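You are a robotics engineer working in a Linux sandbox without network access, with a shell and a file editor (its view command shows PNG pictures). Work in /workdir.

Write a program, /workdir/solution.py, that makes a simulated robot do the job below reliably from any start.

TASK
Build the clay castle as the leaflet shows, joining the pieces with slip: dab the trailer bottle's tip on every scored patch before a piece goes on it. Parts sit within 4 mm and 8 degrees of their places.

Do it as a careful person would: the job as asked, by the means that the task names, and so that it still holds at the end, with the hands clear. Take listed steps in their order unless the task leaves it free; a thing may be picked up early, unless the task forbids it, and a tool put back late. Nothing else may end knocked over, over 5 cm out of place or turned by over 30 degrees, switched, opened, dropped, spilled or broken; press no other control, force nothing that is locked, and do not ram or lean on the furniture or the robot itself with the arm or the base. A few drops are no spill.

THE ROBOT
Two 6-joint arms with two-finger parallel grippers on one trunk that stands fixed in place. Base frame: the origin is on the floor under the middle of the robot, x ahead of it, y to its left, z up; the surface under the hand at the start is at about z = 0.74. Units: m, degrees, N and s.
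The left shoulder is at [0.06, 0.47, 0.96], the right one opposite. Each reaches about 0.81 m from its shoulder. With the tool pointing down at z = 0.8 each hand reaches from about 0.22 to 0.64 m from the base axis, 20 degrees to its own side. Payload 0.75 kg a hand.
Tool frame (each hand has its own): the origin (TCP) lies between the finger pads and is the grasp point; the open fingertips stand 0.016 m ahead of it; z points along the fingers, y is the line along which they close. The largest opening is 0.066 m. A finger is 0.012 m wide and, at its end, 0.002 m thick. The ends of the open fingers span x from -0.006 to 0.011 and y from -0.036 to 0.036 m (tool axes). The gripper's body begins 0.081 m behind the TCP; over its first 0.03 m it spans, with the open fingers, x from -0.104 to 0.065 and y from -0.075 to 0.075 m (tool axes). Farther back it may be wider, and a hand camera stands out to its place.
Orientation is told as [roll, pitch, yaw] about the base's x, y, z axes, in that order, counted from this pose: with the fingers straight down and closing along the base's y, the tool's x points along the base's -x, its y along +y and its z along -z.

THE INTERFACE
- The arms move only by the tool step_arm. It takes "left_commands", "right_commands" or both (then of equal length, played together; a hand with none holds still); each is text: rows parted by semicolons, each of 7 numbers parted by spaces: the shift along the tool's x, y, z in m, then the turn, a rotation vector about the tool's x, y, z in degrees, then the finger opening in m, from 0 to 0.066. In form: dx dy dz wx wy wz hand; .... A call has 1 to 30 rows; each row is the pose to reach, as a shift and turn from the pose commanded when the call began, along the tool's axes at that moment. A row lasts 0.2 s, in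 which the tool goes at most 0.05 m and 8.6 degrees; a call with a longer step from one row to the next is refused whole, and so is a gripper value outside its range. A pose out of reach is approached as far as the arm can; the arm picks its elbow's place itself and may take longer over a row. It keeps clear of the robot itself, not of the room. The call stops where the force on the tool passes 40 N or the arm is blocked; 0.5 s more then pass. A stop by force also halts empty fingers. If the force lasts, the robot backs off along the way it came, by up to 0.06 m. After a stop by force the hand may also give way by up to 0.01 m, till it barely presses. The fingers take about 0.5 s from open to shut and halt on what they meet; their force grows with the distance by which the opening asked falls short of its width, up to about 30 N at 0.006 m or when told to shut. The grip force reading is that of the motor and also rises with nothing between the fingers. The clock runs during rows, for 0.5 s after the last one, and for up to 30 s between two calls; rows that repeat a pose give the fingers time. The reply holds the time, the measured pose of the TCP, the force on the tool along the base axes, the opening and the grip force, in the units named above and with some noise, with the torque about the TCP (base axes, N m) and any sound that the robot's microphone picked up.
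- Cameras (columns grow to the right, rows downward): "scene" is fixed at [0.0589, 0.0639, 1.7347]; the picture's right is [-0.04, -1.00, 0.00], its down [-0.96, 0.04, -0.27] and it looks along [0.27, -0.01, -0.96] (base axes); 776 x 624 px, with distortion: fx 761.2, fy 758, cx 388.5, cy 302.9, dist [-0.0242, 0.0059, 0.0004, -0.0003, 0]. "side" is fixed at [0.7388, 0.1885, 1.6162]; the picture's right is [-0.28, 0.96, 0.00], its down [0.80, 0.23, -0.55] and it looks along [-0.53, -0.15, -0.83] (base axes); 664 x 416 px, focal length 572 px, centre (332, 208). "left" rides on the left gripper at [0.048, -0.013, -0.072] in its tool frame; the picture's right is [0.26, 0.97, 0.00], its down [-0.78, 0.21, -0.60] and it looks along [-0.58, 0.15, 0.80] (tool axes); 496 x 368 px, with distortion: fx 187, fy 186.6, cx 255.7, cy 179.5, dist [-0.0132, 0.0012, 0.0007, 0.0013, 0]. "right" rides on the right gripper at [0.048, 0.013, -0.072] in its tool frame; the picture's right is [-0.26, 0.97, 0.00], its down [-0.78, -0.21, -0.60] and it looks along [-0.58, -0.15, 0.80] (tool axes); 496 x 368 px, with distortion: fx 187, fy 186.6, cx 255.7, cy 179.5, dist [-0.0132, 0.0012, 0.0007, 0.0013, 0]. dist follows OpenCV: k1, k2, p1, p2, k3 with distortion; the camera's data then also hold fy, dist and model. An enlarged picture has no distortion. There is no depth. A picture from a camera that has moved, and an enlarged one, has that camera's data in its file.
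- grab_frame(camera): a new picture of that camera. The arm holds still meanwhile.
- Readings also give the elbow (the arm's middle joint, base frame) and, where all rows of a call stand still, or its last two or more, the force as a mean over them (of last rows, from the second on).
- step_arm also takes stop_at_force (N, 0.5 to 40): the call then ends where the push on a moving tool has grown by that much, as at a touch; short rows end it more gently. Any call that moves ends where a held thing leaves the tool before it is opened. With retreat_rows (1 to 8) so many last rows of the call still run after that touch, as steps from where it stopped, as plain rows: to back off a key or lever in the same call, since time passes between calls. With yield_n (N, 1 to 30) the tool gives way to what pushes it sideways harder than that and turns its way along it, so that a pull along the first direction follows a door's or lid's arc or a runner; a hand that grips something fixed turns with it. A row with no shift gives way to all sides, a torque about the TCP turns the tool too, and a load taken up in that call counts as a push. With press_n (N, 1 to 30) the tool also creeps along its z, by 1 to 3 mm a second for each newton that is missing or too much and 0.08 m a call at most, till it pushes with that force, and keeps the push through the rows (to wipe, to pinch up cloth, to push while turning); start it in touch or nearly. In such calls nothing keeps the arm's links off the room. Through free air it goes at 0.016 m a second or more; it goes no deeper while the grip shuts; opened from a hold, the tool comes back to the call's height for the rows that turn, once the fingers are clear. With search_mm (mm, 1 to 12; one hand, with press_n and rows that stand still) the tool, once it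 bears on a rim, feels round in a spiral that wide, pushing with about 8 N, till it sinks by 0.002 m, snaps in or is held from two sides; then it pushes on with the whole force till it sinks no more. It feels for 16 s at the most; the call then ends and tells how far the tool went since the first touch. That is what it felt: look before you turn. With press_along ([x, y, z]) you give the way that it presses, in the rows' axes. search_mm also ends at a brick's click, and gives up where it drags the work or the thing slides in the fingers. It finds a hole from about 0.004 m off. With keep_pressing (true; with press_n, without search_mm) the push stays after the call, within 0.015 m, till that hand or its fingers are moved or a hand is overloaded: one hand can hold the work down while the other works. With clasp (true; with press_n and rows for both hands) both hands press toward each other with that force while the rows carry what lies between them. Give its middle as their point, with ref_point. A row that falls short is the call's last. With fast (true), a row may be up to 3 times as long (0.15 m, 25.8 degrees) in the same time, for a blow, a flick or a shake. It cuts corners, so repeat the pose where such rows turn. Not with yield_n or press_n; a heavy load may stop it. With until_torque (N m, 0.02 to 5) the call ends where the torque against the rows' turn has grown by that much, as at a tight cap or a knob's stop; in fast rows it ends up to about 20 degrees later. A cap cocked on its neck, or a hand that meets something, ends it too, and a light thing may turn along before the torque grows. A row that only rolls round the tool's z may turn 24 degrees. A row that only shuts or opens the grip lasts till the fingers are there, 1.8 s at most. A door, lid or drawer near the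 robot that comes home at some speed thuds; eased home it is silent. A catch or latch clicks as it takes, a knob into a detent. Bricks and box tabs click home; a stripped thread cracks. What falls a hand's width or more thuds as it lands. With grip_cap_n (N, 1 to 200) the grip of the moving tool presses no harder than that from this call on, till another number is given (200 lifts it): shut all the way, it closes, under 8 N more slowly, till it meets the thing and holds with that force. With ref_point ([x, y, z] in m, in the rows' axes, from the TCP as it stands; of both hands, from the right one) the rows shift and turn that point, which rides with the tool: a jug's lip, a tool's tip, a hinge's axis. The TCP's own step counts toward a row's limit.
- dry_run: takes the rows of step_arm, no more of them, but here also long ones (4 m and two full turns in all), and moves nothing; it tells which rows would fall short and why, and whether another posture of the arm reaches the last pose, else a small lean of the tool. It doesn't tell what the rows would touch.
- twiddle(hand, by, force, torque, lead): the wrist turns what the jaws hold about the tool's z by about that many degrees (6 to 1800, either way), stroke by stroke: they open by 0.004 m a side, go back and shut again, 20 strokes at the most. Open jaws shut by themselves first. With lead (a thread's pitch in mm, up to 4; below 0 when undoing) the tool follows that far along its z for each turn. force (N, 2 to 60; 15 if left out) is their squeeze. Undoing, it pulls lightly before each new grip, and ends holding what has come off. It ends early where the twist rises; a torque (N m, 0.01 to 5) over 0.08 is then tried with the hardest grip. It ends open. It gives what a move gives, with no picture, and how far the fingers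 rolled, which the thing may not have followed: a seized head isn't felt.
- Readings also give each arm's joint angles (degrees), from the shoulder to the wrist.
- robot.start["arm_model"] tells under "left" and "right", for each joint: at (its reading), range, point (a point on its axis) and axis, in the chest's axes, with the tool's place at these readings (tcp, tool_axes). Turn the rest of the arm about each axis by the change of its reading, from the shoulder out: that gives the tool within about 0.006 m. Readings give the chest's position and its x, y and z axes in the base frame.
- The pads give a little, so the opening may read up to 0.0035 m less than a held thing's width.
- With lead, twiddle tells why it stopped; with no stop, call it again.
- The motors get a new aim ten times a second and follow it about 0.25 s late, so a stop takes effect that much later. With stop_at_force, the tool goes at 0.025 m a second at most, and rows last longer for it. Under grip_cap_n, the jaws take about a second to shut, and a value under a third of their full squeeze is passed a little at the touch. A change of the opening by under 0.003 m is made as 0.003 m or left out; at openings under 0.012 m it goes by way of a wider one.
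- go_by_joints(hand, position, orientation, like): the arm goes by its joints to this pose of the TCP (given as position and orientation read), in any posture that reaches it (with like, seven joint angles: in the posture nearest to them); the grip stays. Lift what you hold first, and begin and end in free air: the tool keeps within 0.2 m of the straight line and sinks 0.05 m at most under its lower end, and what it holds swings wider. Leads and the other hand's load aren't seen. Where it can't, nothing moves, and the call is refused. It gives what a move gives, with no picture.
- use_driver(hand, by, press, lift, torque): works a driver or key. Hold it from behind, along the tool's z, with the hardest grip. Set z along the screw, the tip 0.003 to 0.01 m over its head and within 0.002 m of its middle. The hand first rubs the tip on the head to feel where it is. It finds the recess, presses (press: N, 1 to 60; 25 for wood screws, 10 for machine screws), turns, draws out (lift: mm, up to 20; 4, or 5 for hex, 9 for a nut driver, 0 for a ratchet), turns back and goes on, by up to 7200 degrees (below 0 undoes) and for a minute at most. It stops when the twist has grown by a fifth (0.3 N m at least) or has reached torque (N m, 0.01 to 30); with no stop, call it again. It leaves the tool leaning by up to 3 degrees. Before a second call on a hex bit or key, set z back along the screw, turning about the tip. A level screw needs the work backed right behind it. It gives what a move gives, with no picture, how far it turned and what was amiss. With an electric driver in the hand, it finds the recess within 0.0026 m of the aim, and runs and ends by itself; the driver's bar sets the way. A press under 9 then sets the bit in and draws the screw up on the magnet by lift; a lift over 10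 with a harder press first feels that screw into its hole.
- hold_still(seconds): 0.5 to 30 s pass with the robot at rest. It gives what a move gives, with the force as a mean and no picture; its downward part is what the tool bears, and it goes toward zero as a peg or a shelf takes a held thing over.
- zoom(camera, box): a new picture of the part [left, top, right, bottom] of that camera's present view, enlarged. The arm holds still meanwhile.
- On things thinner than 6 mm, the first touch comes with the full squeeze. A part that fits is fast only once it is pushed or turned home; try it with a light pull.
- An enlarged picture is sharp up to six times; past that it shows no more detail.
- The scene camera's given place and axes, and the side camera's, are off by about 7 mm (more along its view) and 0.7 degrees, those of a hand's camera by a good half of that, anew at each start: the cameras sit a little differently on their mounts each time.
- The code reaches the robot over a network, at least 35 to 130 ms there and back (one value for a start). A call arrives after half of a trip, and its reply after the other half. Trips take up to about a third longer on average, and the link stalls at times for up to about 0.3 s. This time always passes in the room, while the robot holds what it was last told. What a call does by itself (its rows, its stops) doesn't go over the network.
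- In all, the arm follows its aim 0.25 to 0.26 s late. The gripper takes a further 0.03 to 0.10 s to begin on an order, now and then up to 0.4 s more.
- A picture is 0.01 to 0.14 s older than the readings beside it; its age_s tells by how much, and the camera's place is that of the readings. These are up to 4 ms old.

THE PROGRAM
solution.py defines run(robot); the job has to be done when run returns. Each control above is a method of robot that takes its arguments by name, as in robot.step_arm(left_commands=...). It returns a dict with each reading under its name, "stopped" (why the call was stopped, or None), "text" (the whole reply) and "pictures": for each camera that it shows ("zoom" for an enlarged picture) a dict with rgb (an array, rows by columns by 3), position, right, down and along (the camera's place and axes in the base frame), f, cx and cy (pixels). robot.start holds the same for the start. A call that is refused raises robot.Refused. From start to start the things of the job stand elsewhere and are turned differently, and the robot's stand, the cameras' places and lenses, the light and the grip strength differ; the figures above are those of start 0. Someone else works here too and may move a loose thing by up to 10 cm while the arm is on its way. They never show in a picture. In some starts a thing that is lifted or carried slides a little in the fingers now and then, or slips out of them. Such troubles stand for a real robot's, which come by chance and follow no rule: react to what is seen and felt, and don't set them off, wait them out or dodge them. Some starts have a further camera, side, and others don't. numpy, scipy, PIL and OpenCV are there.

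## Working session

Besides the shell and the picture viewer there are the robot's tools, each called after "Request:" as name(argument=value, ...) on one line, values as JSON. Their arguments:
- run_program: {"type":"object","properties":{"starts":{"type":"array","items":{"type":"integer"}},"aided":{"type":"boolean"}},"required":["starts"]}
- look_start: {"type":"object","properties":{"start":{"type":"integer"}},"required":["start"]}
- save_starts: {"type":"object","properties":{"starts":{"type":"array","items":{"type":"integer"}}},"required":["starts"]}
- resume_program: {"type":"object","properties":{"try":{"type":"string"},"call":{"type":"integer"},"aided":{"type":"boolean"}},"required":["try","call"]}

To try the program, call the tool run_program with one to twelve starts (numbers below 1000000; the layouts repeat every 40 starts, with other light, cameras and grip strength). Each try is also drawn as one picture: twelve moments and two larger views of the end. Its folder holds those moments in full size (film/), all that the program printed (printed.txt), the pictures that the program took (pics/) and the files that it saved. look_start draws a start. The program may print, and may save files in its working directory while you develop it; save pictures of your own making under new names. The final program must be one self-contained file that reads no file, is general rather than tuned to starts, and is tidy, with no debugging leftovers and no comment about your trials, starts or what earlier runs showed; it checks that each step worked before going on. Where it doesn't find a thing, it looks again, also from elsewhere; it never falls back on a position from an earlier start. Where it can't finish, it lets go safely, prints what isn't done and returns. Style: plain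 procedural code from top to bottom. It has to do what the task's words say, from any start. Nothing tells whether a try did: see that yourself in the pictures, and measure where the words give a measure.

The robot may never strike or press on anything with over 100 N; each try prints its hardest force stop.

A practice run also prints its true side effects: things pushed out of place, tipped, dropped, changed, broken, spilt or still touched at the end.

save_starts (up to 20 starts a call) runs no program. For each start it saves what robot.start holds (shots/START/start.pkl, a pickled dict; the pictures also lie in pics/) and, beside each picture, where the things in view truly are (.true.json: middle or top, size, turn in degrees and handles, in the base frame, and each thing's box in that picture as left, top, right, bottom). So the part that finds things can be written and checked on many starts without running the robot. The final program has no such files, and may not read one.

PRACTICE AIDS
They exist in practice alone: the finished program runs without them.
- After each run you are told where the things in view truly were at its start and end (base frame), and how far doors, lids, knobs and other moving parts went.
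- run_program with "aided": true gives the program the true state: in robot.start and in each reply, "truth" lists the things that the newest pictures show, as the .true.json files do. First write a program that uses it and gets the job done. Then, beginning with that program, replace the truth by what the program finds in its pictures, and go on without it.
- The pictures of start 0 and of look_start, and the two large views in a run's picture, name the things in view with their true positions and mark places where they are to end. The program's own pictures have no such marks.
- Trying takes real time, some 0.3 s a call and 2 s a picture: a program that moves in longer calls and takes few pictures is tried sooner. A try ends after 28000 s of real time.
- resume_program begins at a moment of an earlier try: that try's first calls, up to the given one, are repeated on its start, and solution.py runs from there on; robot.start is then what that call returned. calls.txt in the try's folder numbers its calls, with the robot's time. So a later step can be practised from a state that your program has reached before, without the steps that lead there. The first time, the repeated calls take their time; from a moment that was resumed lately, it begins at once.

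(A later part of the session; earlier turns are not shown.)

```bash
cd /workdir; cat dev/p7_look.py; cat dev/z_debug.py; cat dev/x6.py
```

```text
# ---------------------------------------------------------------- looking with a hand camera

def corners_of(*things):
    return np.vstack([apply(t.T, t.shape.corners) for t in things])


def hand_view(arm, points, least=0.5):
    """An enlarged picture of the hand's camera that holds these points, and at least that share of its field."""
    lens, tool = arm.lens, tool_at(arm)
    lens.T = tool @ arm.mount
    pixels = project(lens, points)
    low, high = np.clip([pixels.min(0) - 18, pixels.max(0) + 18], 0, lens.size)
    size = (lens.size * np.clip(((high - low) / lens.size).max(), least, 0.9)).astype(int)
    corner = np.clip((low + high - size) / 2, 0, lens.size - size).astype(int)
    reply = WORLD.robot.zoom(camera=arm.name, box=[int(n) for n in (*corner, *(corner + size))])
    view = view_of(reply["pictures"]["zoom"])
    view.T = lens.T
    view.riders = hand_solids(tool, arm.opening + MM * (arm.held is not None))[:2]
    return view


def find_fingers(arm):
    """Measure how the camera sits against the open fingers."""
    set_fingers(arm, WIDEST)
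    tool = tool_at(arm)
    view = hand_view(arm, apply(tool, np.array([[0, -0.04, 0], [0, 0.04, 0]])), 0.4)
    fingers, view.riders = view.riders, []
    for finger in fingers:
        finger.shape = solid(finger.shape.parts[:1])
    match = fit(view, fingers, [freedom(None, spread(3, 0.35), view.T[:3, 3].copy())], step=3)
    if match > 0.55:
        arm.mount = inverse(tool) @ view.T
    return match > 0.55


def colours_of(view, thing, others):
    """The picture's colours at points of a thing that the others do not hide."""
    points = apply(thing.T, inner_points(thing.shape, 80))
    pixels = project(view, points[~hidden(view.T[:3, 3], points, without(others, thing), 2 * MM)]).astype(int)
    pixels = pixels[((pixels >= 0) & (pixels < view.size)).all(1)]
    return channels(view)[pixels[:, 1], pixels[:, 0]]


def best_fit(view, things, focus, freedoms_for, tries, clay=None, **options):
    """Fit, try by try, till all agrees well. A try is a width of the freedoms and, if any, another pose for the
    first focus to start from. With clay, that focus must have this colour. Gives the best quality and freedoms."""
    movers = [view] + view.riders + things
    start, best = [t.T for t in movers], (-1.0,)
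    for width, rival in tries:
        for thing, T in zip(movers, start):
            thing.T = T
        if rival is not None:
            focus[0].T = rival
        freedoms = freedoms_for(width)
        overall = fit(view, things, freedoms, **options)
        quality = min([overall + 0.15] + [min(t.match * min(t.seen / 25, 1), t.firm + 0.3) for t in focus])
        quality -= 0.02 * width
        if clay is not None:
            tints = clay_tint(colours_of(view, focus[0], view.riders), clay)
            quality *= min(tints.sum() / (0.7 * len(tints) + 1), 1)
        if quality > best[0]:
            best = (quality, freedoms, [t.T for t in movers], [(t.seen, t.match, t.firm) for t in things])
        if quality > (0.68 if rival is None else 0.85):
            break
    for thing, T in zip(movers, best[2]):
        thing.T = T
    for thing, marks in zip(things, best[3]):
        thing.seen, thing.match, thing.firm = marks
    return best[:2]


def fit_held(arm, view):
    """Measure how the held thing sits in the fingers; it may have slid or swung about the pads.
    Where other things cover much of it, the last measure counts for more than this picture."""
    held, tool = arm.held, tool_at(arm)
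    held.T, pads = tool @ arm.grip, apply(tool, PADS)
    free, shown = (len(edge_points(view, held, 3, [held], view.riders + screens)[0]) for screens in ([], present()))
    if shown < min(0.6 * free, 50):
        view.riders.append(held)
        return
    covered = shown < 0.85 * free
    held.T = tool @ (arm.grip if covered else arm.first_grip)

    def freedoms_for(width):
        return [freedom([held], spread([1.5 * width, 0.5, 1.5 * width], [1.2, 2.5 * width, 1.2], tool[:3, :3]), pads)]

    tries = [(width, None) for width in ((0.3, 1, 2.5) if covered else (1, 2.5, 5, 5))]
    quality, _ = best_fit(view, [held], [held], freedoms_for, tries, screens=present(), step=3)
    if quality < 0.35:
        raise Trouble(f"the {held.kind} is not seen in the fingers")
    arm.grip = inverse(tool) @ held.T
    distance, angle = miss_of(arm.grip, arm.first_grip)
    if distance > 4 * MM or angle > 4 * DEG:
        arm.first_grip = arm.grip
    view.riders.append(held)


def loose_spread(thing, width):
    """How far a thing may be from where it was last seen."""
    if thing.flat:
        turn = min(2.5, 0.07 / thing.shape.radius) * (thing.shape.turns > 0)
        return seat_spread(thing, 1.8 * width, turn * width)
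    return spread(3.0 * width, [6 * width, 6 * width, 6 * width * (thing.shape.turns > 0)], thing.T[:3, :3])


def camera_doubt(arm):
    """Let the local part of the arm's error fade with the way gone; gives how the errors move the tool."""
    kept = np.exp(-np.linalg.norm(arm.q - arm.last_look) / (25 * DEG)) if arm.last_look is not None else 1.0
    scale = np.r_[np.ones(18), np.full(6, kept)]
    arm.error, arm.last_look = arm.error * scale, arm.q
    arm.doubt = arm.doubt * np.outer(scale, scale) + np.diag(ERROR_SPREAD ** 2 * (1.001 - scale ** 2))
    tool = tool_at(arm)
    return np.array([twist_between(tool, tool_at(arm, error=arm.error + 1e-5 * e)) / 1e-5 for e in np.eye(24)]).T


def look(arm, focus, points, least=0.5, rivals=(), widest=2.5):
    """Take a picture of these points and fit all that it shows. This corrects the arm's error, the grip, and
    the poses of the things in focus. Out of focus, the castle's floor is the steadiest mark."""
    J = camera_doubt(arm)
    tool = tool_at(arm)
    view = hand_view(arm, points, least)
    if arm.held is not None:
        fit_held(arm, view)
    camera, S = view.T, J @ arm.doubt @ J.T
    things = view.things = [t for t in present() + [WORLD.board]
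                            if among(t, focus) or len(edge_points(view, t, 8, plain=True)[0]) > 5]
    before = [t.T for t in things]
    if not focus and sum(len(edge_points(view, t, 4, things, view.riders)[0]) for t in things) < 100:
        return view

    def freedoms_for(width):
        return [freedom(None, np.linalg.cholesky(S), tool[:3, 3])] + [
            freedom([t], loose_spread(t, width if among(t, focus) else 0.35 if t is WORLD.floor else 0.8))
            for t in things]

    tries = [(1.5, T) for T in rivals] + [(w, None) for w in ((1, 1, widest, widest) if arm.looks > 1 else [1] * 8)]
    doubtful = focus and not focus[0].sure
    quality, freedoms = best_fit(view, things, focus, freedoms_for, tries, arm.clay if doubtful else None,
                                 screens=[PLATFORM, WORLD.leaflet])
    if quality < (0.5 if doubtful else 0.42):
        for thing, T in zip(things, before):
            thing.T = T
        arm.looks = min(arm.looks, 2)
        raise Trouble(f"the {focus[0].kind if focus else 'table'} is not where the {arm.name} hand expected it")
    if arm.clay is None and among(WORLD.floor, things) and WORLD.floor.seen * WORLD.floor.match > 40:
        colours = colours_of(view, WORLD.floor, things + view.riders)
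        arm.clay = np.median(colours, 0) if len(colours) > 8 else None
    for thing, T in zip(things, before):
        fitted, kept = thing.T, among(thing, focus)
        if len(thing.variants) > 1 and thing.match > 0.6 and (kept or thing.flat and not thing.known):
            weigh(view, thing, things + view.riders)
        if not kept and thing is not WORLD.floor:
            thing.T = T @ inverse(fitted) @ thing.T
        thing.missed = thing.seen > 60 and thing.match < 0.2
    tell_long_walls_apart()
    gain = arm.doubt @ J.T @ np.linalg.inv(S)
    for _ in range(3):
        arm.error = arm.error + gain @ twist_between(tool_at(arm), view.T @ inverse(camera) @ tool)
    arm.doubt = arm.doubt - gain @ (S - freedoms[0].covariance) @ gain.T
    arm.looks += 1
    return view


def unseen_from(arm, tool, points, things):
    """How many of these points the camera would not show from this pose of the tool."""
    arm.lens.T = tool @ arm.mount
    eye, pixels = arm.lens.T[:3, 3], project(arm.lens, points)
    unseen = hidden(eye, points, with_load(arm, tool), 6 * MM) | hidden(eye, points + 2 * MM * UP, things)
    return (unseen | ((pixels < 25) | (pixels > arm.lens.size - 25)).any(1)).sum()


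def go_view(arm, point, distance, wanted, marks=np.zeros((0, 3))):
    """Bring the camera that far from a point, as nearly in the wanted direction from it as is comfortable,
    and with the marks in view."""
    leans = [np.eye(3)] + [rot_about(np.array([np.cos(a), np.sin(a), 0]) * tilt * DEG)
                           for tilt in (15, 30, 45) for a in np.arange(8) * np.pi / 4]
    turns = np.array([lean @ rot_z(yaw * DEG) @ TOOL_DOWN for lean in leans for yaw in range(0, 360, 20)])
    sight = arm.mount[:3, :3] @ rot_x((20 if len(marks) else 12) * DEG) @ UP
    tools = np.tile(np.eye(4), (len(turns), 1, 1))
    tools[:, :3, :3], tools[:, :3, 3] = turns, point - turns @ (arm.mount[:3, 3] + distance * sight)
    cost = discomfort(arm, tools) + 5 * (1 + turns @ sight @ wanted / np.linalg.norm(wanted))
    cost += 0.3 * np.nan_to_num(np.abs(joints_for(arm, tools) - arm.q).max(1))
    things = present() + WORLD.fixtures

    def hindrance(i):
        eye = apply(tools[i], arm.mount[:3, 3])
        if gap(with_load(arm, tools[i]), things) < (22 if arm.looks else 29) * MM or hidden(
                eye, np.array([point + 0.04 * (eye - point) / distance]), without(things, TABLE)).any():
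            return np.inf
        return 0.7 * unseen_from(arm, tools[i], marks, things)

    best, total = cheapest(cost, hindrance)
    if total == np.inf:
        raise Trouble(f"the {arm.name} hand finds no place to look from")
    goal = joints_for(arm, tools[best])
    drive(arm, way_to(arm, goal) + [(goal, 3), (goal, 1)])


def use_arm(arm):
    """Clear the other arm away; on first use, learn this one's errors from a few looks at the board."""
    park(without(WORLD.arms, arm)[0])
    for attempt in range(7):
        if arm.looks >= 3 and arm.fingers_found:
            return
        point = apply(WORLD.board.T, [arm.side * (0.1, 0.0, 0.17)[attempt % 3], 0, 0.03])
        wanted = np.array([(-0.5, 0.0, 1), (-0.1, -0.8 * arm.side, 1), (-0.3, 0.4 * arm.side, 1)][attempt % 3])
        arm.asked = WIDEST
        go_view(arm, point, 0.25 if arm.looks else 0.3, wanted)
        arm.fingers_found = arm.fingers_found or find_fingers(arm)
        try:
            look(arm, [], point[None], 0.8)
        except Trouble:
            continue
    raise Trouble(f"the {arm.name} hand does not recognise the table")


# ================================================================ DEV ONLY
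import faulthandler
faulthandler.enable(open("fault.txt", "w"))
import pickle, time, io, traceback, builtins
LOG = open('log.txt', 'w')
np.set_printoptions(precision=1, suppress=True, linewidth=200)
D = Record(n=0, truth={}, depth=0, pics=0, fits=[], calls=0)
DN = {'castle floor': 'floor', 'gate wall': 'gate wall', 'window wall': 'window wall', 'short wall': 'short wall',
      'round tower': 'tower', 'cone roof': 'cone', 'battlement roof': 'roof', 'square turret': 'turret',
      'pyramid spire': 'spire', 'slip trailer bottle': 'bottle', 'trailer stand': 'stand', 'clay pieces board': 'board'}


def say(*a):
    print(f"[{WORLD.time:5.0f} c{D.calls} p{D.pics}]", *a, flush=True, file=LOG)


def print(*a, **k):
    builtins.print(*a, **k)
    if "file" not in k:
        builtins.print("!!!!", *a, file=LOG)


class DRobot:
    def __init__(s, r):
        s.r, s.start, s.Refused = r, r.start, r.Refused

    def __getattr__(s, name):
        def call(**k):
            reply = getattr(s.r, name)(**k)
            D.calls += 1
            D.pics += len(reply.get("pictures") or {})
            if reply.get("truth"):
                D.truth = reply["truth"]
            D.reply = reply
            return reply
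        return call


class DPickler(pickle.Pickler):
    def persistent_id(s, o):
        if isinstance(o, DRobot):
            return ("robot", 0)
        if isinstance(o, Record):
            for k, v in SHAPES.items():
                if o is v and (k != "floor" or v.height < 0.02):
                    return ("shape", k)
            if o is PLATFORM or o is TABLE:
                return ("fixed", o.kind)
        if isinstance(o, np.ndarray) and o.dtype == np.uint8 and o.ndim == 3:
            return ("rgb", 0)


def dumps(*extra):
    f = io.BytesIO()
    DPickler(f).dump((vars(WORLD), extra))
    return f.getvalue()


def overlay(view, things, name):
    im = view.rgb[..., ::-1].copy()
    for t in things + view.riders:
        col = (0, 255, 0) if among(t, view.riders) else (255, 0, 0) if getattr(t, "match", 1) > 0.5 else (0, 0, 255)
        for u in edge_points(view, t, 5, things, without(view.riders, t))[1]:
            cv2.circle(im, tuple(int(n) for n in np.round(u * 4)), 3, col, -1, cv2.LINE_AA, 2)
    cv2.imwrite(name, im, [cv2.IMWRITE_JPEG_QUALITY, 80])


def tw(A, B):
    t = twist_between(A, B)
    return f"{t[:3] / MM}{t[3:] / DEG}".replace("  ", " ")


def truth_vs(thing, ref):
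    """error of my relative position thing-ref against the truth (mm)"""
    def centre(t):
        c = corners_of(t) if t.kind != "floor" else apply(t.T, [[0, -.0065, .005]])
        return (c.min(0) + c.max(0)) / 2
    got = []
    for t in (thing, ref):
        c = [np.array(x["centre"]) for x in D.truth if DN.get(x["name"]) == t.kind]
        if not c:
            return ""
        got.append(min(c, key=lambda p: np.linalg.norm(p - centre(t))) - centre(t))
    return f"true-mine {(got[0] - got[1]) / MM}"


_best_fit, _hand_view, _look = best_fit, hand_view, look


def best_fit(*a, **k):
    r = _best_fit(*a, **k)
    D.fits.append(r[0])
    return r


def hand_view(*a, **k):
    D.view = _hand_view(*a, **k)
    return D.view


def look(arm, focus, points, least=0.5, rivals=(), widest=2.5):
    D.n += 1
    D.fits, t0 = [], time.process_time()
    state = dumps(arm, focus, points, least, rivals, widest)
    tool, grip, before = tool_at(arm), arm.grip, [t.T for t in focus]
    D.view = None
    try:
        return _look(arm, focus, points, least, rivals, widest)
    finally:
        if D.view is not None:
            s = f"L{D.n} {arm.name[0]} q{'/'.join('%.2f' % q for q in D.fits)} {time.process_time() - t0:.1f}s tool{tw(tool, tool_at(arm))}"
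            for t, T in zip(focus, before):
                s += f" {t.kind}({getattr(t, 'seen', 0)},{getattr(t, 'match', 0):.2f},{getattr(t, 'firm', 0):.2f}){tw(T, t.T)}"
            if len(focus) == 2:
                s += " " + truth_vs(*focus)
            if arm.held is not None:
                arm.held.T = tool_at(arm) @ arm.grip
                s += f" held({getattr(arm.held, 'seen', 0)}){tw(grip, arm.grip)} {truth_vs(arm.held, WORLD.floor)}"
            say(s, *[f"MISSED {t.kind}({t.seen},{t.match:.2f})" for t in getattr(D.view, "things", []) if t.missed])
            p = D.reply["pictures"]["zoom"]
            pickle.dump((state, {k: v for k, v in p.items() if k != "rgb"}, cv2.imencode(".png", p["rgb"])[1], D.truth),
                        open(f"L{D.n:03d}.pkl", "wb"))
            overlay(D.view, getattr(D.view, "things", []), f"L{D.n:03d}.jpg")


def traced(name, describe, result=lambda r: ""):
    inner = globals()[name]

    def outer(*a, **k):
        if describe:
            say(name, describe(*a, **k))
        t0 = time.process_time()
        r = inner(*a, **k)
        if result(r) or time.process_time() - t0 > 3 and not describe:
            say(" ", name, "->", result(r), f"{time.process_time() - t0:.1f}s")
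        return r
    globals()[name] = outer


def tilt_deg(tool):
    return round(float(np.arccos(np.clip(-tool[2, 2], -1, 1)) / DEG))


traced("pick", lambda p, c: f"{p.kind} {c.arm.name} tilt {tilt_deg(p.T @ c.grasp)} at {p.T[:3, 3] / MM} cost {c.cost:.1f}")
traced("join", lambda a, s: s.kind)
traced("put_down", lambda a, anchor, *r, **k: f"{a.held.kind} on {anchor.kind}")
traced("dab_patch", lambda a, spots: f"{spots[0] / MM} grip {tilt_deg(a.grip @ pose(TOOL_DOWN) @ pose(TOOL_DOWN))} in view {tip_in_view(a, a.grip)}")
traced("touch_down", None, lambda r: f"{r / MM:.1f}")
traced("find_fingers", None, lambda r: str(r))
traced("route", None)
traced("bottle_carry", None)
traced("clear_away", lambda *a: "")
traced("is_bare", None, lambda r: "BARE" * int(r))
traced("review", lambda s: s.kind)
traced("recover", lambda: "")
_settle, _set_fingers, _locate, _build_round, _release = settle, set_fingers, locate, build_round, release


def settle(arm, goal, before=(), way=UP, touch=False):
    r = _settle(arm, goal, before, way, touch)
    say(f"    settle{' touch' * touch} miss", tw(tool_at(arm, goal), tool_at(arm)), "F", D.reply[arm.name + "_ft_force"])
    return r


def set_fingers(arm, opening):
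    _set_fingers(arm, opening)
    say(f"    fingers {opening / MM:.1f} -> {arm.opening / MM:.1f}")


def locate(plan, check):
    D.n += 1
    t0 = time.process_time()
    pickle.dump((dumps(check), (plan.T, plan.f, *plan.centre), cv2.imencode(".png", plan.rgb)[1]),
                open(f"P{D.n:03d}.pkl", "wb"))
    _locate(plan, check)
    say(f"P{D.n} {time.process_time() - t0:.1f}s lost {[t.kind for t in WORLD.things if t.lost]} tipped",
        [(t.kind, round(float(tilt_of(t.T) / DEG))) for t in present() if not t.flat or tilt_of(t.T) > 0.1], "unknown",
        [t.kind for t in WORLD.pieces if not t.known])
    overlay(plan, present() + [WORLD.board, WORLD.leaflet], f"P{D.n:03d}.jpg")


def build_round(steps):
    say("ROUND", [s.kind for s in steps])
    open(f"W{D.calls:04d}.pkl", "wb").write(dumps())
    _build_round(steps)
    if PULL and all(s.joined for s in steps):
        for s in steps:
            pull_test(s)


def release(arm, place):
    D.last_release = (arm, arm.grip, arm.width)
    _release(arm, place)


_confirm = confirm


def confirm(arm, step, piece, allowed):
    step.held_as = D.last_release
    return _confirm(arm, step, piece, allowed)


_measure_castle = measure_castle


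def seat_errors():
    f = [t for t in D.truth if t["name"] == "castle floor"]
    out = ""
    for st in joined_steps() if f else ():
        mine = apply(st.seat, SHAPES[st.kind].middle) / MM
        c = [(np.array(t["centre"]) - f[0]["centre"]) @ rot_z(f[0]["yaw"] * DEG) * 1000 + [0, -6.5, 0] for t in D.truth if DN.get(t["name"]) == st.kind]
        if c:
            out += " %s %.1f %.1f" % (st.kind[:3], *min((p - mine for p in c), key=lambda e: np.linalg.norm(e[:2]))[:2])
    return out


def measure_castle(arm, side):
    say("measure_castle", side)
    _measure_castle(arm, side)
    say("   seats true-mine", seat_errors())


def pull_test(step):
    arm, grip, width = step.held_as
    wait_till(step.joined + 35)
    use_arm(arm)
    floor = WORLD.floor
    arm.asked = min(width + 11 * MM, WIDEST)
    for _ in range(2):
        approach(arm, shifted(floor.T @ step.seat @ inverse(grip), 0.04 * UP))
        look(arm, [floor], corners_of(floor))
    tool = floor.T @ step.seat @ inverse(grip)
    for _ in range(2):
        settle(arm, joints_for(arm, shifted(tool, 1 * MM * UP)))
    set_fingers(arm, 0)
    q0, cmd, z0 = arm.q, arm.command, tool_at(arm)[2, 3]
    def state():
        tr = WORLD.robot.grab_frame(camera=arm.name)["truth"]
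        f = [t for t in tr if t["name"] == "castle floor"]
        p = [t for t in tr if DN.get(t["name"]) == step.kind]
        p = min(p, key=lambda t: np.linalg.norm(np.array(t["centre"]) - (floor.T @ step.seat)[:3, 3])) if p else None
        return (f[0]["centre"][2] if f else np.nan), (p["centre"][2] if p else np.nan)
    a = state()
    drive(arm, [(joints_for(arm, shifted(tool_at(arm), 16 * MM * UP)), 6)])
    b = state()
    print("PULL", step.kind, "tool %.0f floor %.0f piece %.0f" % ((tool_at(arm)[2, 3] - z0) / MM, (b[0] - a[0]) / MM, (b[1] - a[1]) / MM))
    drive(arm, [(q0, 6)])
    set_fingers(arm, min(width + 11 * MM, WIDEST))
    back_off(arm, 0.05 * UP)


def loud(name):
    inner = globals()[name]

    def outer(*a, **k):
        try:
            return inner(*a, **k)
        except ValueError:
            traceback.print_exc(file=LOG)
            raise
    globals()[name] = outer


loud("work"), loud("recover"), loud("free_hand")
_run = run


def run(robot):
    robot = DRobot(robot)
    try:
        _run(robot)
        open("Wend.pkl", "wb").write(dumps())
        pickle.dump(robot.grab_frame(camera="scene").get("truth"), open("end.pkl", "wb"))
    except Stop:
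        pass
    except Exception:
        traceback.print_exc(file=LOG)
        print(traceback.format_exc()[-300:])
    say("END")


class Stop(Exception):
    pass


_recover = recover


def recover():
    D.depth += 1
    if D.depth > MAX_RECOVER:
        raise Stop
    _recover()


MAX_RECOVER = 12
PULL = False


SLIP_LIFE = 1e9


def put(step, age=0):
    goal = WORLD.floor.T @ step.place
    piece = min((t for t in WORLD.pieces if t.kind == step.kind), key=lambda t: np.linalg.norm(t.T[:3, 3] - goal[:3, 3]))
    carry = bring_near(piece, goal, step.rise)
    wait_till(step.patches[0].dabbed + age - 32)
    pick(piece, carry)
    join(carry.arm, step)
    print(step.kind, "first age", [round(step.joined - p.first) for p in step.patches], "last age", [round(step.joined - p.dabbed) for p in step.patches])


def run(robot):
    robot = DRobot(robot)
    begin(robot)
    recover()
    for arm in WORLD.arms:
        use_arm(arm)
    for piece in WORLD.pieces:
        inspect(piece)
    back, left, right, front = WORLD.rounds[0]
    towers = WORLD.rounds[3][1:]
    variant = WORLD.board.T[0, 3] > 0.39
    steps = [towers[0], back, left, right, towers[1], front]
    patches = [p for s in steps for p in s.patches]
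    dab(list(patches))
    for p in patches:
        p.first = p.dabbed
    if variant:
        for step, age in ((back, 235), (left, 260), (right, 285)):
            put(step, age)
    else:
        put(back, 250)
        put(left, 275)
    for step in (towers[0], towers[1], front) if variant else (right, towers[0], front, towers[1]):
        for p in step.patches:
            p.spots = p.spots + np.array([2.5, 0, 0] if step is not right else [0, 2.5, 0]) * MM
        dab(list(step.patches))
        print("redab", step.kind, "at age", [round(p.dabbed - p.first) for p in step.patches])
        put(step)
    for step in steps:
        try:
            pull_test(step)
        except Trouble as t:
            print(step.kind, str(t)[:60])
            recover()
```

```bash
cd /workdir; cat dev/p4_arm.py dev/p6_travel.py; cat dev/ed.py
```

```text
# ---------------------------------------------------------------- the arms

TOOL_DOWN = np.diag([-1.0, 1.0, -1.0])
UPPER_ARM = np.array([0.0596, 0, 0.3])
FOREARM, WRIST_TO_TOOL, WIDEST = 0.3, 0.1997, 0.066
LOWEST = np.array([-120, -70, 31, -150, 18, -166]) * DEG
HIGHEST = np.array([120, 69, 160, 150, 116, 166]) * DEG
PLAY = np.array([0.25, 0.72, 0.36, 0.1, 0.1, 0.22]) * DEG
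SAG = np.array([0.0, 1.15, 0.0, 0.0, 0.5, 0.0]) * DEG
ERROR_SPREAD = np.r_[np.array([1.2, 1.2, 1.2, 2.2, 2.2, 2.2]) * DEG, [1.5 * MM] * 3, [0.35 * DEG] * 3,
                     12 * MM, 12 * MM, 2 * MM, 0.15 * DEG, 0.15 * DEG, 0.8 * DEG, [0.9 * MM] * 3, [0.2 * DEG] * 3]


def shoulder_of(arm):
    return np.array([0.06, -0.47 * arm.side, 0.96])


def nearest_arm(point):
    return min(WORLD.arms, key=lambda arm: np.linalg.norm(shoulder_of(arm) - point))


def links(arm, q):
    """The elbow, the wrist and the tool's pose at these joint readings."""
    upper = rot_z(arm.side * q[0]) @ rot_y(q[1])
    lower = upper @ rot_y(q[2])
    R = lower @ rot_z(arm.side * q[3]) @ rot_y(q[4]) @ rot_z(arm.side * q[5])
    elbow = shoulder_of(arm) + upper @ UPPER_ARM
    wrist = elbow + FOREARM * lower[:, 2]
    return elbow, wrist, pose(R, wrist + WRIST_TO_TOOL * R[:, 2])


def joints_of(arm, T):
    """The joint readings for read tool poses (any leading axes); NaN where a pose is out of reach."""
    x, y, z = np.moveaxis(T[..., :3, 3] - WRIST_TO_TOOL * T[..., :3, 2] - shoulder_of(arm), -1, 0)
    waist, out, upper = np.arctan2(y, x), np.hypot(x, y), np.linalg.norm(UPPER_ARM)
    cosine = (out * out + z * z - upper ** 2 - FOREARM ** 2) / (2 * upper * FOREARM)
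    bend = np.arccos(np.where(np.abs(cosine) <= 1, cosine, np.nan))
    crank = np.arctan2(UPPER_ARM[0], UPPER_ARM[2])
    lean = np.arctan2(out, z) - np.arctan2(FOREARM * np.sin(bend), upper + FOREARM * np.cos(bend)) - crank
    pitch = (lean + bend + crank)[..., None]
    radial = np.cos(waist)[..., None] * T[..., 0, :3] + np.sin(waist)[..., None] * T[..., 1, :3]
    across = np.cos(waist)[..., None] * T[..., 1, :3] - np.sin(waist)[..., None] * T[..., 0, :3]
    under = np.cos(pitch) * radial - np.sin(pitch) * T[..., 2, :3]
    along = np.sin(pitch) * radial + np.cos(pitch) * T[..., 2, :3]
    return np.stack([arm.side * waist, lean, bend + crank, arm.side * np.arctan2(across[..., 2], under[..., 2]),
                     np.arccos(np.clip(along[..., 2], -1, 1)),
                     arm.side * np.arctan2(along[..., 1], -along[..., 0])], -1)


def small_move(twist):
    return pose(rot_about(twist[3:]), twist[:3])


def base_error(error):
    return twisted(np.eye(4), error[12:18], np.array([0.4, 0, BOARD_Z]))


def tool_at(arm, q=None, error=None):
    """Where the fingers truly are at these readings. The error holds offsets of the joints, of the tool,
    of the base against the scene picture, and a rest that is true only near the last look."""
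    q = arm.q if q is None else q
    error = arm.error if error is None else error
    return base_error(error) @ links(arm, q + error[:6])[2] @ small_move(error[6:12] + error[18:])


def joints_for(arm, T):
    """The readings at which the fingers truly have these poses."""
    error = arm.error
    return joints_of(arm, inverse(base_error(error)) @ T @ inverse(small_move(error[6:12] + error[18:]))) - error[:6]


def joint_room(q):
    """How far the nearest joint is from the end of its useful range (below 0: out of reach)."""
    return np.nan_to_num(np.minimum(q - LOWEST, HIGHEST - q).min(-1), nan=-1.0)


def read_pose(reply, arm):
    R = Rotation.from_euler("xyz", reply[arm.name + "_orientation"], degrees=True).as_matrix()
    return pose(R @ TOOL_DOWN, reply[arm.name + "_position"])


def take_readings(reply):
    WORLD.time = reply["t"]
    for arm in WORLD.arms:
        arm.q = joints_of(arm, read_pose(reply, arm))
        if np.isnan(arm.q).any():
            arm.q = np.delete(np.array(reply[arm.name + "_joint angles"], float), 2) * DEG
        arm.opening = reply[arm.name + "_opening"]


def new_arm(name, start):
    arm = Record(name=name, side=1.0 if name == "right" else -1.0, asked=WIDEST, held=None, grip=None, width=0.0,
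                 error=np.zeros(24), doubt=np.diag(ERROR_SPREAD ** 2), last_look=None, looks=0, fingers_found=False,
                 clay=None, adrift=False,
                 way=np.zeros(6), lag=np.zeros(6), last_settled=np.zeros(6), parked=False)
    tool = read_pose(start, arm)
    arm.command = pose(TOOL_DOWN if np.trace(TOOL_DOWN @ tool[:3, :3]) > 2.99 else tool[:3, :3],
                       tool[:3, 3] + 0.005 * UP)
    arm.lens = view_of(start["pictures"][name])
    arm.mount = inverse(tool) @ arm.lens.T
    return arm


def send(arm, poses, **options):
    """Command these read poses, in rows short enough for the arm."""
    rows = []
    for T in poses:
        last = rows[-1] if rows else arm.command
        twist = twist_between(last, T)
        count = int(max(np.linalg.norm(twist[:3]) / 0.048, np.linalg.norm(twist[3:]) / (8.3 * DEG))) + 1
        rows += [twisted(last, twist * k / count, last[:3, 3]) for k in range(1, count + 1)]
    for first in range(0, len(rows), 30):
        steps = [inverse(arm.command) @ T for T in rows[first:first + 30]]
        text = ";".join(" ".join(f"{n:.6f}" for n in (*S[:3, 3], *rot_vector(S[:3, :3]) / DEG, arm.asked))
                        for S in steps)
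        reply = WORLD.robot.step_arm(**{arm.name + "_commands": text}, **options)
        take_readings(reply)
        arm.command = arm.command @ steps[-1]
        arm.command[:3, :3] = Rotation.from_matrix(arm.command[:3, :3]).as_matrix()
        dropped = arm.held is not None and ("left the tool" in reply["text"] or arm.opening < 3 * MM)
        if dropped:
            arm.held.lost, arm.held = True, None
        if dropped or reply["stopped"] or "out of reach" in reply["text"]:
            if reply["stopped"]:
                arm.command = read_pose(reply, arm)
            else:
                arm.command = links(arm, arm.q - expected_lag(arm, arm.q, arm.way))[2]
            arm.way, arm.adrift = np.zeros(6), True
            raise Trouble(f"the {arm.name} hand lost its hold" if dropped else
                          f"the {arm.name} arm stopped: {reply['stopped'] or 'out of reach'}")


def expected_lag(arm, q, way):
    """How far weight and friction leave the joints from their aims after they have moved that way."""
    load = np.linalg.norm((links(arm, q)[1] - shoulder_of(arm))[:2]) / 0.47
    return arm.lag + SAG * [1, 1.6 * load - 0.6, 1, 1, 1, 1] - way * PLAY * [1, load, 1, 1, 1, 1]


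def drive(arm, legs):
    """Go through joint readings, each in at least so many rows, aiming past them by the expected lag."""
    if not min(joint_room(goal) for goal, _ in legs) > -5 * DEG:
        raise Trouble(f"the {arm.name} arm cannot reach there")
    last, poses = arm.q, []
    for goal, rows in legs:
        twist = twist_between(links(arm, last)[2], links(arm, goal)[2])
        rows = max(rows, int(max(np.linalg.norm(twist[:3]) / 0.04, np.linalg.norm(twist[3:]) / (7.5 * DEG),
                                 np.abs(goal - last).max() / (7.5 * DEG))) + 1)
        arm.way = np.where(np.abs(goal - last) > 0.05 * DEG, np.sign(goal - last), arm.way)
        poses += [links(arm, q - expected_lag(arm, q, arm.way))[2] for q in np.linspace(last, goal, rows + 1)[1:]]
        last = goal
    arm.parked = False
    send(arm, poses)


def raised(arm, q, shift):
    """Readings for the tool, or the foot of what it holds, shifted upward and leaning slightly, so that on the way
    back to q the three big joints all turn forward: only then does their friction repeat."""
    foot = np.eye(4) if arm.held is None else arm.grip
    now = links(arm, q)[2] @ foot
    J = np.array([twist_between(now, links(arm, q + 1e-5 * e)[2] @ foot) / 1e-5 for e in np.eye(6)]).T
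    leads = -np.array([0.4, 0.95]) * DEG * np.linalg.norm(shift) / (12 * MM)
    return q + np.linalg.lstsq(np.vstack([J[:3], np.eye(6)[[0, 2]], 0.01 * J[3:]]), np.r_[shift, leads, 0, 0, 0],
                               rcond=None)[0]


def settle(arm, goal, before=(), way=UP, touch=False):
    """Come down slowly on these readings. Gives the height by which the tool stayed above them."""
    if not joint_room(goal) > -5 * DEG:
        raise Trouble(f"the {arm.name} arm cannot reach there")
    legs = list(before)
    run = (goal - (legs[-1][0] if legs else arm.q))[:3] / DEG
    if (run < [0.15, 0.35, 0.4]).any() or run.max() > 4:
        legs.append((raised(arm, goal, 12 * MM * way), int(np.clip(np.abs(run).max() / 1.2, 3, 7))))
    drive(arm, legs + [(goal, 5)])
    short = tool_at(arm)[2, 3] - tool_at(arm, goal)[2, 3]
    if not touch and arm.adrift:
        arm.command, arm.adrift = links(arm, arm.q - expected_lag(arm, arm.q, arm.way))[2], False
    elif not touch and short < 8 * MM:
        arm.lag = arm.lag + (arm.q - goal) * (0.55 if np.abs(goal - arm.last_settled).max() < 6 * DEG else 0.9)
        arm.last_settled = goal
    return short


def set_fingers(arm, opening):
    arm.asked = float(np.clip(opening, 0, WIDEST))
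    send(arm, [arm.command])


# ---------------------------------------------------------------- free ways

def present():
    """The things whose place is known and which no hand holds."""
    return [t for t in WORLD.things if not t.lost and all(t is not arm.held for arm in WORLD.arms)]


def hand_solids(tool, opening):
    fingers = [body(f"finger {side}", tool @ pose(None, (0, side * opening / 2, 0))) for side in (1, -1)]
    return fingers + [body("palm", tool)]


def with_load(arm, tool):
    """The hand's solids at this pose, with what it holds."""
    if arm.held is None:
        return hand_solids(tool, arm.asked)
    return hand_solids(tool, arm.width) + [body(arm.held.kind, tool @ arm.grip)]


def gap(movers, things, far=0.03):
    """About the least distance between two groups of solids (below 0 if they overlap), or far if it is more."""
    middles = np.array([middle_of(t) for t in things]).reshape(-1, 3)
    radii = np.array([t.shape.radius for t in things])
    for mover in movers:
        for i in np.flatnonzero(np.linalg.norm(middles - middle_of(mover), axis=1) - radii < mover.shape.radius + far):
            T = inverse(things[i].T) @ mover.T
            own, other = mover.shape, things[i].shape
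            apart = np.linalg.norm(apply(T, own.middles)[:, None] - other.middles, axis=2)
            for j, k in np.argwhere(apart - own.radii[:, None] - other.radii < far):
                a, b = own.parts[j], other.parts[k]
                if (apply(T, a.corners) @ b.planes[:, :3].T + b.planes[:, 3]).min(0).max() < far:
                    depths = [apply(move, one.dots) @ two.planes[:, :3].T + two.planes[:, 3]
                              for one, two, move in ((a, b, T), (b, a, inverse(T)))]
                    far = min(far, max(min(d.max(1).min() for d in depths), *(d.min(0).max() for d in depths)))
    return far


def discomfort(arm, tools, slack=0.0):
    """For true poses of the tool: a cost that grows with its tilt and near the joints' ends; infinite out of reach."""
    room = joint_room(joints_for(arm, tools))
    tilt = np.arccos(np.clip(-tools[..., 2, 2], -1, 1))
    cost = (tilt / (45 * DEG)) ** 2 + 2 * np.clip(1 - room / (18 * DEG), 0, 1) ** 2
    return np.where((room > -slack) & (tilt < 63 * DEG + slack), cost, np.inf)


def lifted(arm, q, height):
    """Readings for the tool so much higher, drawn in toward the shoulder where the arm would be too short."""
    _, wrist, tool = links(arm, q)
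    out = wrist + height * UP - shoulder_of(arm)
    allowed = np.sqrt(max(np.linalg.norm(wrist - shoulder_of(arm)), 0.585) ** 2 - out[2] ** 2)
    inward = out * [1, 1, 0] * max(1 - allowed / np.linalg.norm(out[:2]), 0)
    higher = joints_of(arm, shifted(tool, height * UP - inward))
    if not np.abs(higher - q).max() < 70 * DEG:
        higher = q - np.eye(6)[1] * height / 0.5
    return np.clip(higher, np.minimum(LOWEST, q), np.maximum(HIGHEST, q))


def steps_between(arm, a, b):
    twist = twist_between(links(arm, a)[2], links(arm, b)[2])
    return np.linspace(a, b, int(np.linalg.norm(twist[:3]) / 0.02 + np.abs(b - a).max() / (14 * DEG)) + 2)[1:]


def ways_between(arm, a, b):
    """Ways from one set of readings to another, as the readings to pass: straight, and with a load also bent
    to either side, as far as it stays over the board."""
    yield []
    start, end = (tool_at(arm, q)[:3, 3] for q in (a, b))
    side = np.cross(UP, end - start)
    if arm.held is not None and np.linalg.norm(side) > 0.08:
        for sway, share in itertools.product((0, -0.04, 0.04, -0.08, 0.08), (0.5, 0.75, 0.25)):
            q, point = a + share * (b - a), start + share * (end - start) + sway * side / np.linalg.norm(side)
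            bend = joints_for(arm, pose(tool_at(arm, q)[:3, :3], point))
            inland = WORLD.board.shape.corners.max(0) - np.abs(apply(inverse(WORLD.board.T), point))
            if inland[:2].min() > 0.05 and joint_room(bend) > 0 and np.abs(bend - q).max() < 35 * DEG:
                yield [bend]


def way_to(arm, goal):
    """Legs that lead to the goal readings, no higher over the things than is needed."""
    things = present() + WORLD.fixtures
    ends = [tool_at(arm, q) for q in (arm.q, goal)]
    end_gaps = [gap(with_load(arm, T), things) for T in ends]
    far = np.linalg.norm(twist_between(*ends) * [1, 1, 0, 0.1, 0.1, 0.1]) > 0.05
    lowest = BOARD_Z + (0.10 if arm.held is None else 0.055) * far

    def spare_along(vias, worst):
        stops, spare = np.vstack([steps_between(arm, a, b) for a, b in zip([arm.q] + vias, vias + [goal])]), 1.0
        for q in np.vstack([stops[2::4], stops[::4], stops[1::2]]):
            tool = tool_at(arm, q)
            needed = min([22 * MM] + [g - 3 * MM + 0.4 * np.linalg.norm(twist_between(T, tool) * [1, 1, 0, .1, .1, .1])
                                      for g, T in zip(end_gaps, ends)])
            spare = min(spare, gap(with_load(arm, tool), things, needed + 1 * MM) - needed)
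            if spare < worst:
                break
        return spare

    best = (-14 * MM, None)
    levels = [max(lowest, T[2, 3]) + np.array([0, 0.025, 0.055, 0.09, 0.135, 0.19, 0.25]) for T in ends]
    for pair in sorted(itertools.product(*levels), key=lambda pair: sum(pair) + max(pair)):
        up, down = ([lifted(arm, q, level - T[2, 3])] if level > T[2, 3] + 4 * MM else []
                    for q, T, level in zip((arm.q, goal), ends, pair))
        for bends in ways_between(arm, (up + [arm.q])[0], (down + [goal])[0]):
            vias = up + bends + down
            spare = spare_along(vias, 0.0 if bends else best[0])
            if spare >= 0:
                return [(q, 1) for q in vias]
            if spare > best[0] and not bends:
                best = (spare, vias)
    if best[1] is None:
        raise Trouble(f"the {arm.name} hand has no free way")
    return [(q, 1) for q in best[1]]


def approach(arm, tool):
    """Travel to a pose in free air and come to rest on it from above."""
    goal = joints_for(arm, tool)
    if not joint_room(goal) > -4 * DEG:
        raise Trouble(f"the {arm.name} arm cannot reach there")
    settle(arm, goal, way_to(arm, raised(arm, goal, 12 * MM * UP)))


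def back_off(arm, shift, gently=False):
    """Move the tool straight by this shift."""
    goal = joints_for(arm, shifted(tool_at(arm), shift))
    if not (joint_room(goal) > -4 * DEG and np.abs(goal - arm.q).max() < 45 * DEG):
        goal = lifted(arm, arm.q, np.linalg.norm(shift))
    drive(arm, [(arm.q + share * (goal - arm.q), rows) for share, rows in [(0.17, 9)] * gently + [(0.3, 2), (1, 2)]])


def park(arm):
    if not arm.parked:
        goal = joints_of(arm, pose(TOOL_DOWN, (0.3, -0.6 * arm.side, 1.0)))
        drive(arm, way_to(arm, goal) + [(goal, 1)])
        arm.parked = True
def edit(f,*pairs):
    s=open('/workdir/dev/'+f).read()
    for a,b in zip(pairs[::2],pairs[1::2]):
        assert s.count(a)==1,(f,a,s.count(a))
        s=s.replace(a,b)
    open('/workdir/dev/'+f,'w').write(s)
def between(f,a,b=None):
    s=open('/workdir/dev/'+f).read();i=s.index(a);return s[i:s.index(b,i) if b else None]
```

```bash
cd /workdir/dev; export OMP_NUM_THREADS=1; cat dabpics.py; ls ../runs | tail -5; grep -n "dab_patch\|redab\|first age\|PULL" ../runs/047_start3018/log.txt ../runs/047_start3039/log.txt | cut -c1-150
```

```text
exec(open('/workdir/dev/rp.py').read())
import re
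def dab_looks(run):
    """(look number, first spot) of the last look of each dab_patch"""
    out=[];cur=None
    for l in open(rundir(run)+'/log.txt'):
        m=re.search(r'\] (dab_patch|put_down|recover|pick)(?: \[([^\]]*)\])?',l)
        if m:
            if cur and cur[0]: out.append(tuple(cur))
            cur=[None,np.array(m[2].split(),float)*MM] if m[1]=='dab_patch' else None
        m=re.search(r'\] L(\d+) ',l)
        if m and cur: cur[0]=int(m[1])
    return out
def flat_view(run,n,spot,res=.2,half=(45,14)):
    (arm,*a),_=load_look(run,n);view=look(arm,*a)
    ps=[p for r in WORLD.rounds for s in r for p in s.patches if p.under.seat is not None]
    p=min(ps,key=lambda p:np.linalg.norm(apply(p.under.seat,p.spots)-spot,axis=1).min());S=apply(p.under.seat,p.spots)
    R=np.eye(3) if np.ptp(S[:,0])>=np.ptp(S[:,1])*.8 else rot_z(np.pi/2)
    gx,gy=np.meshgrid(np.arange(-half[0],half[0],res)*MM,-np.arange(-half[1],half[1],res)*MM)
    P=S.mean(0)+np.stack([gx,gy,0*gx+.7*MM],-1)@R.T
    im=cv2.remap(view.rgb,project(view,apply(WORLD.floor.T,P)).astype(np.float32),None,cv2.INTER_CUBIC)
    return im,((S-S.mean(0))@R)[:,:2]/MM
if __name__=='__main__':
    ims=[]
    for a in sys.argv[1:]:
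        run,idx=a.split(':');r,s=run.split('_');run='%03d_start%s'%(int(r),s);L=dab_looks(run)
        for i in (map(int,idx.split(',')) if idx else range(len(L))):
            im,S=flat_view(run,*L[i]);im=np.ascontiguousarray(im[...,::-1]);im=np.clip(im*(150/np.median(im[50:90])),0,255).astype(np.uint8)
            for x,y in S: cv2.drawMarker(im,(int((x+45)*5),int((14-y)*5)),(0,0,255),0,5)
            cv2.putText(im,'%s#%d L%d'%(s,i,L[i][0]),(3,12),0,.45,(0,255,255),1);ims.append(im)
    mont(ims,'/tmp/a.png',3,1)
045_start2075
045_start2108
046_start2072
047_start3018
047_start3039
../runs/047_start3018/log.txt:27:[  113 c54 p26] dab_patch [-68.3   7.   10. ] grip 20 in view True
../runs/047_start3018/log.txt:35:[  131 c64 p29] dab_patch [-30.8  22.   10. ] grip 20 in view True
../runs/047_start3018/log.txt:45:[  153 c76 p32] dab_patch [-37.  -10.5  10. ] grip 20 in view True
../runs/047_start3018/log.txt:53:[  169 c86 p35] dab_patch [ 37.  -10.5  10. ] grip 20 in view True
../runs/047_start3018/log.txt:67:[  193 c102 p40] dab_patch [68.3  7.  10. ] grip 20 in view True
../runs/047_start3018/log.txt:75:[  208 c112 p43] dab_patch [-37.8 -22.   10. ] grip 20 in view True
../runs/047_start3018/log.txt:83:[  223 c122 p46] dab_patch [ 17.6 -22.   10. ] grip 20 in view True
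../runs/047_start3018/log.txt:117:!!!! window wall first age [234] last age [234]
../runs/047_start3018/log.txt:134:!!!! short wall first age [267] last age [267]
../runs/047_start3018/log.txt:153:!!!! short wall first age [289] last age [289]
../runs/047_start3018/log.txt:159:[  484 c210 p72] dab_patch [-65.8   7.   10. ] grip 40 in view True
../runs/047_start3018/log.txt:175:!!!! redab tower at age [371]
../runs/047_start3018/log.txt:193:!!!! tower first age [441] last age [70]
../runs/047_start3018/log.txt:200:[  582 c254 p84] dab_patch [70.8  7.  10. ] grip 20 in view True
../runs/047_start3018/log.txt:214:!!!! redab tower at age [389]
../runs/047_start3018/log.txt:243:!!!! tower first age [456] last age [68]
../runs/047_start3018/log.txt:250:[  678 c304 p99] dab_patch [-35.3 -22.   10. ] grip 20 in view True
../runs/047_start3018/log.txt:258:[  695 c314 p102] dab_patch [ 20.1 -22.   10. ] grip 20 in view True
../runs/047_start3018/log.txt:274:!!!! redab gate wall at age [469, 472]
../runs/047_start3018/log.txt:300:!!!! gate wall first age [546, 531] last age [77, 59]
../runs/047_start3018/log.txt:308:!!!! PULL tower tool 7 floor 5 piece 7
../runs/047_start3018/log.txt:317:!!!! PULL window wall tool 1 floor 1 piece 1
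../runs/047_start3018/log.txt:326:!!!! PULL short wall tool 0 floor 1 piece 0
../runs/047_start3018/log.txt:335:!!!! PULL short wall tool 19 floor 0 piece 0
../runs/047_start3018/log.txt:344:!!!! PULL tower tool 3 floor 2 piece 2
../runs/047_start3018/log.txt:353:!!!! PULL gate wall tool 3 floor 4 piece 3
../runs/047_start3039/log.txt:24:[  106 c47 p22] dab_patch [-68.3   7.   10. ] grip 20 in view True
../runs/047_start3039/log.txt:32:[  124 c57 p25] dab_patch [-30.8  22.   10. ] grip 20 in view True
../runs/047_start3039/log.txt:42:[  146 c69 p28] dab_patch [-37.  -10.5  10. ] grip 20 in view True
../runs/047_start3039/log.txt:50:[  162 c79 p31] dab_patch [ 37.  -10.5  10. ] grip 20 in view True
../runs/047_start3039/log.txt:58:[  178 c89 p34] dab_patch [68.3  7.  10. ] grip 22 in view True
../runs/047_start3039/log.txt:72:[  202 c105 p39] dab_patch [-37.8 -22.   10. ] grip 24 in view True
../runs/047_start3039/log.txt:80:[  218 c115 p42] dab_patch [ 17.6 -22.   10. ] grip 25 in view True
../runs/047_start3039/log.txt:112:!!!! window wall first age [255] last age [255]
../runs/047_start3039/log.txt:130:!!!! short wall first age [272] last age [272]
../runs/047_start3039/log.txt:136:[  444 c180 p60] dab_patch [37. -8. 10.] grip 20 in view True
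../runs/047_start3039/log.txt:156:!!!! redab short wall at age [282]
```

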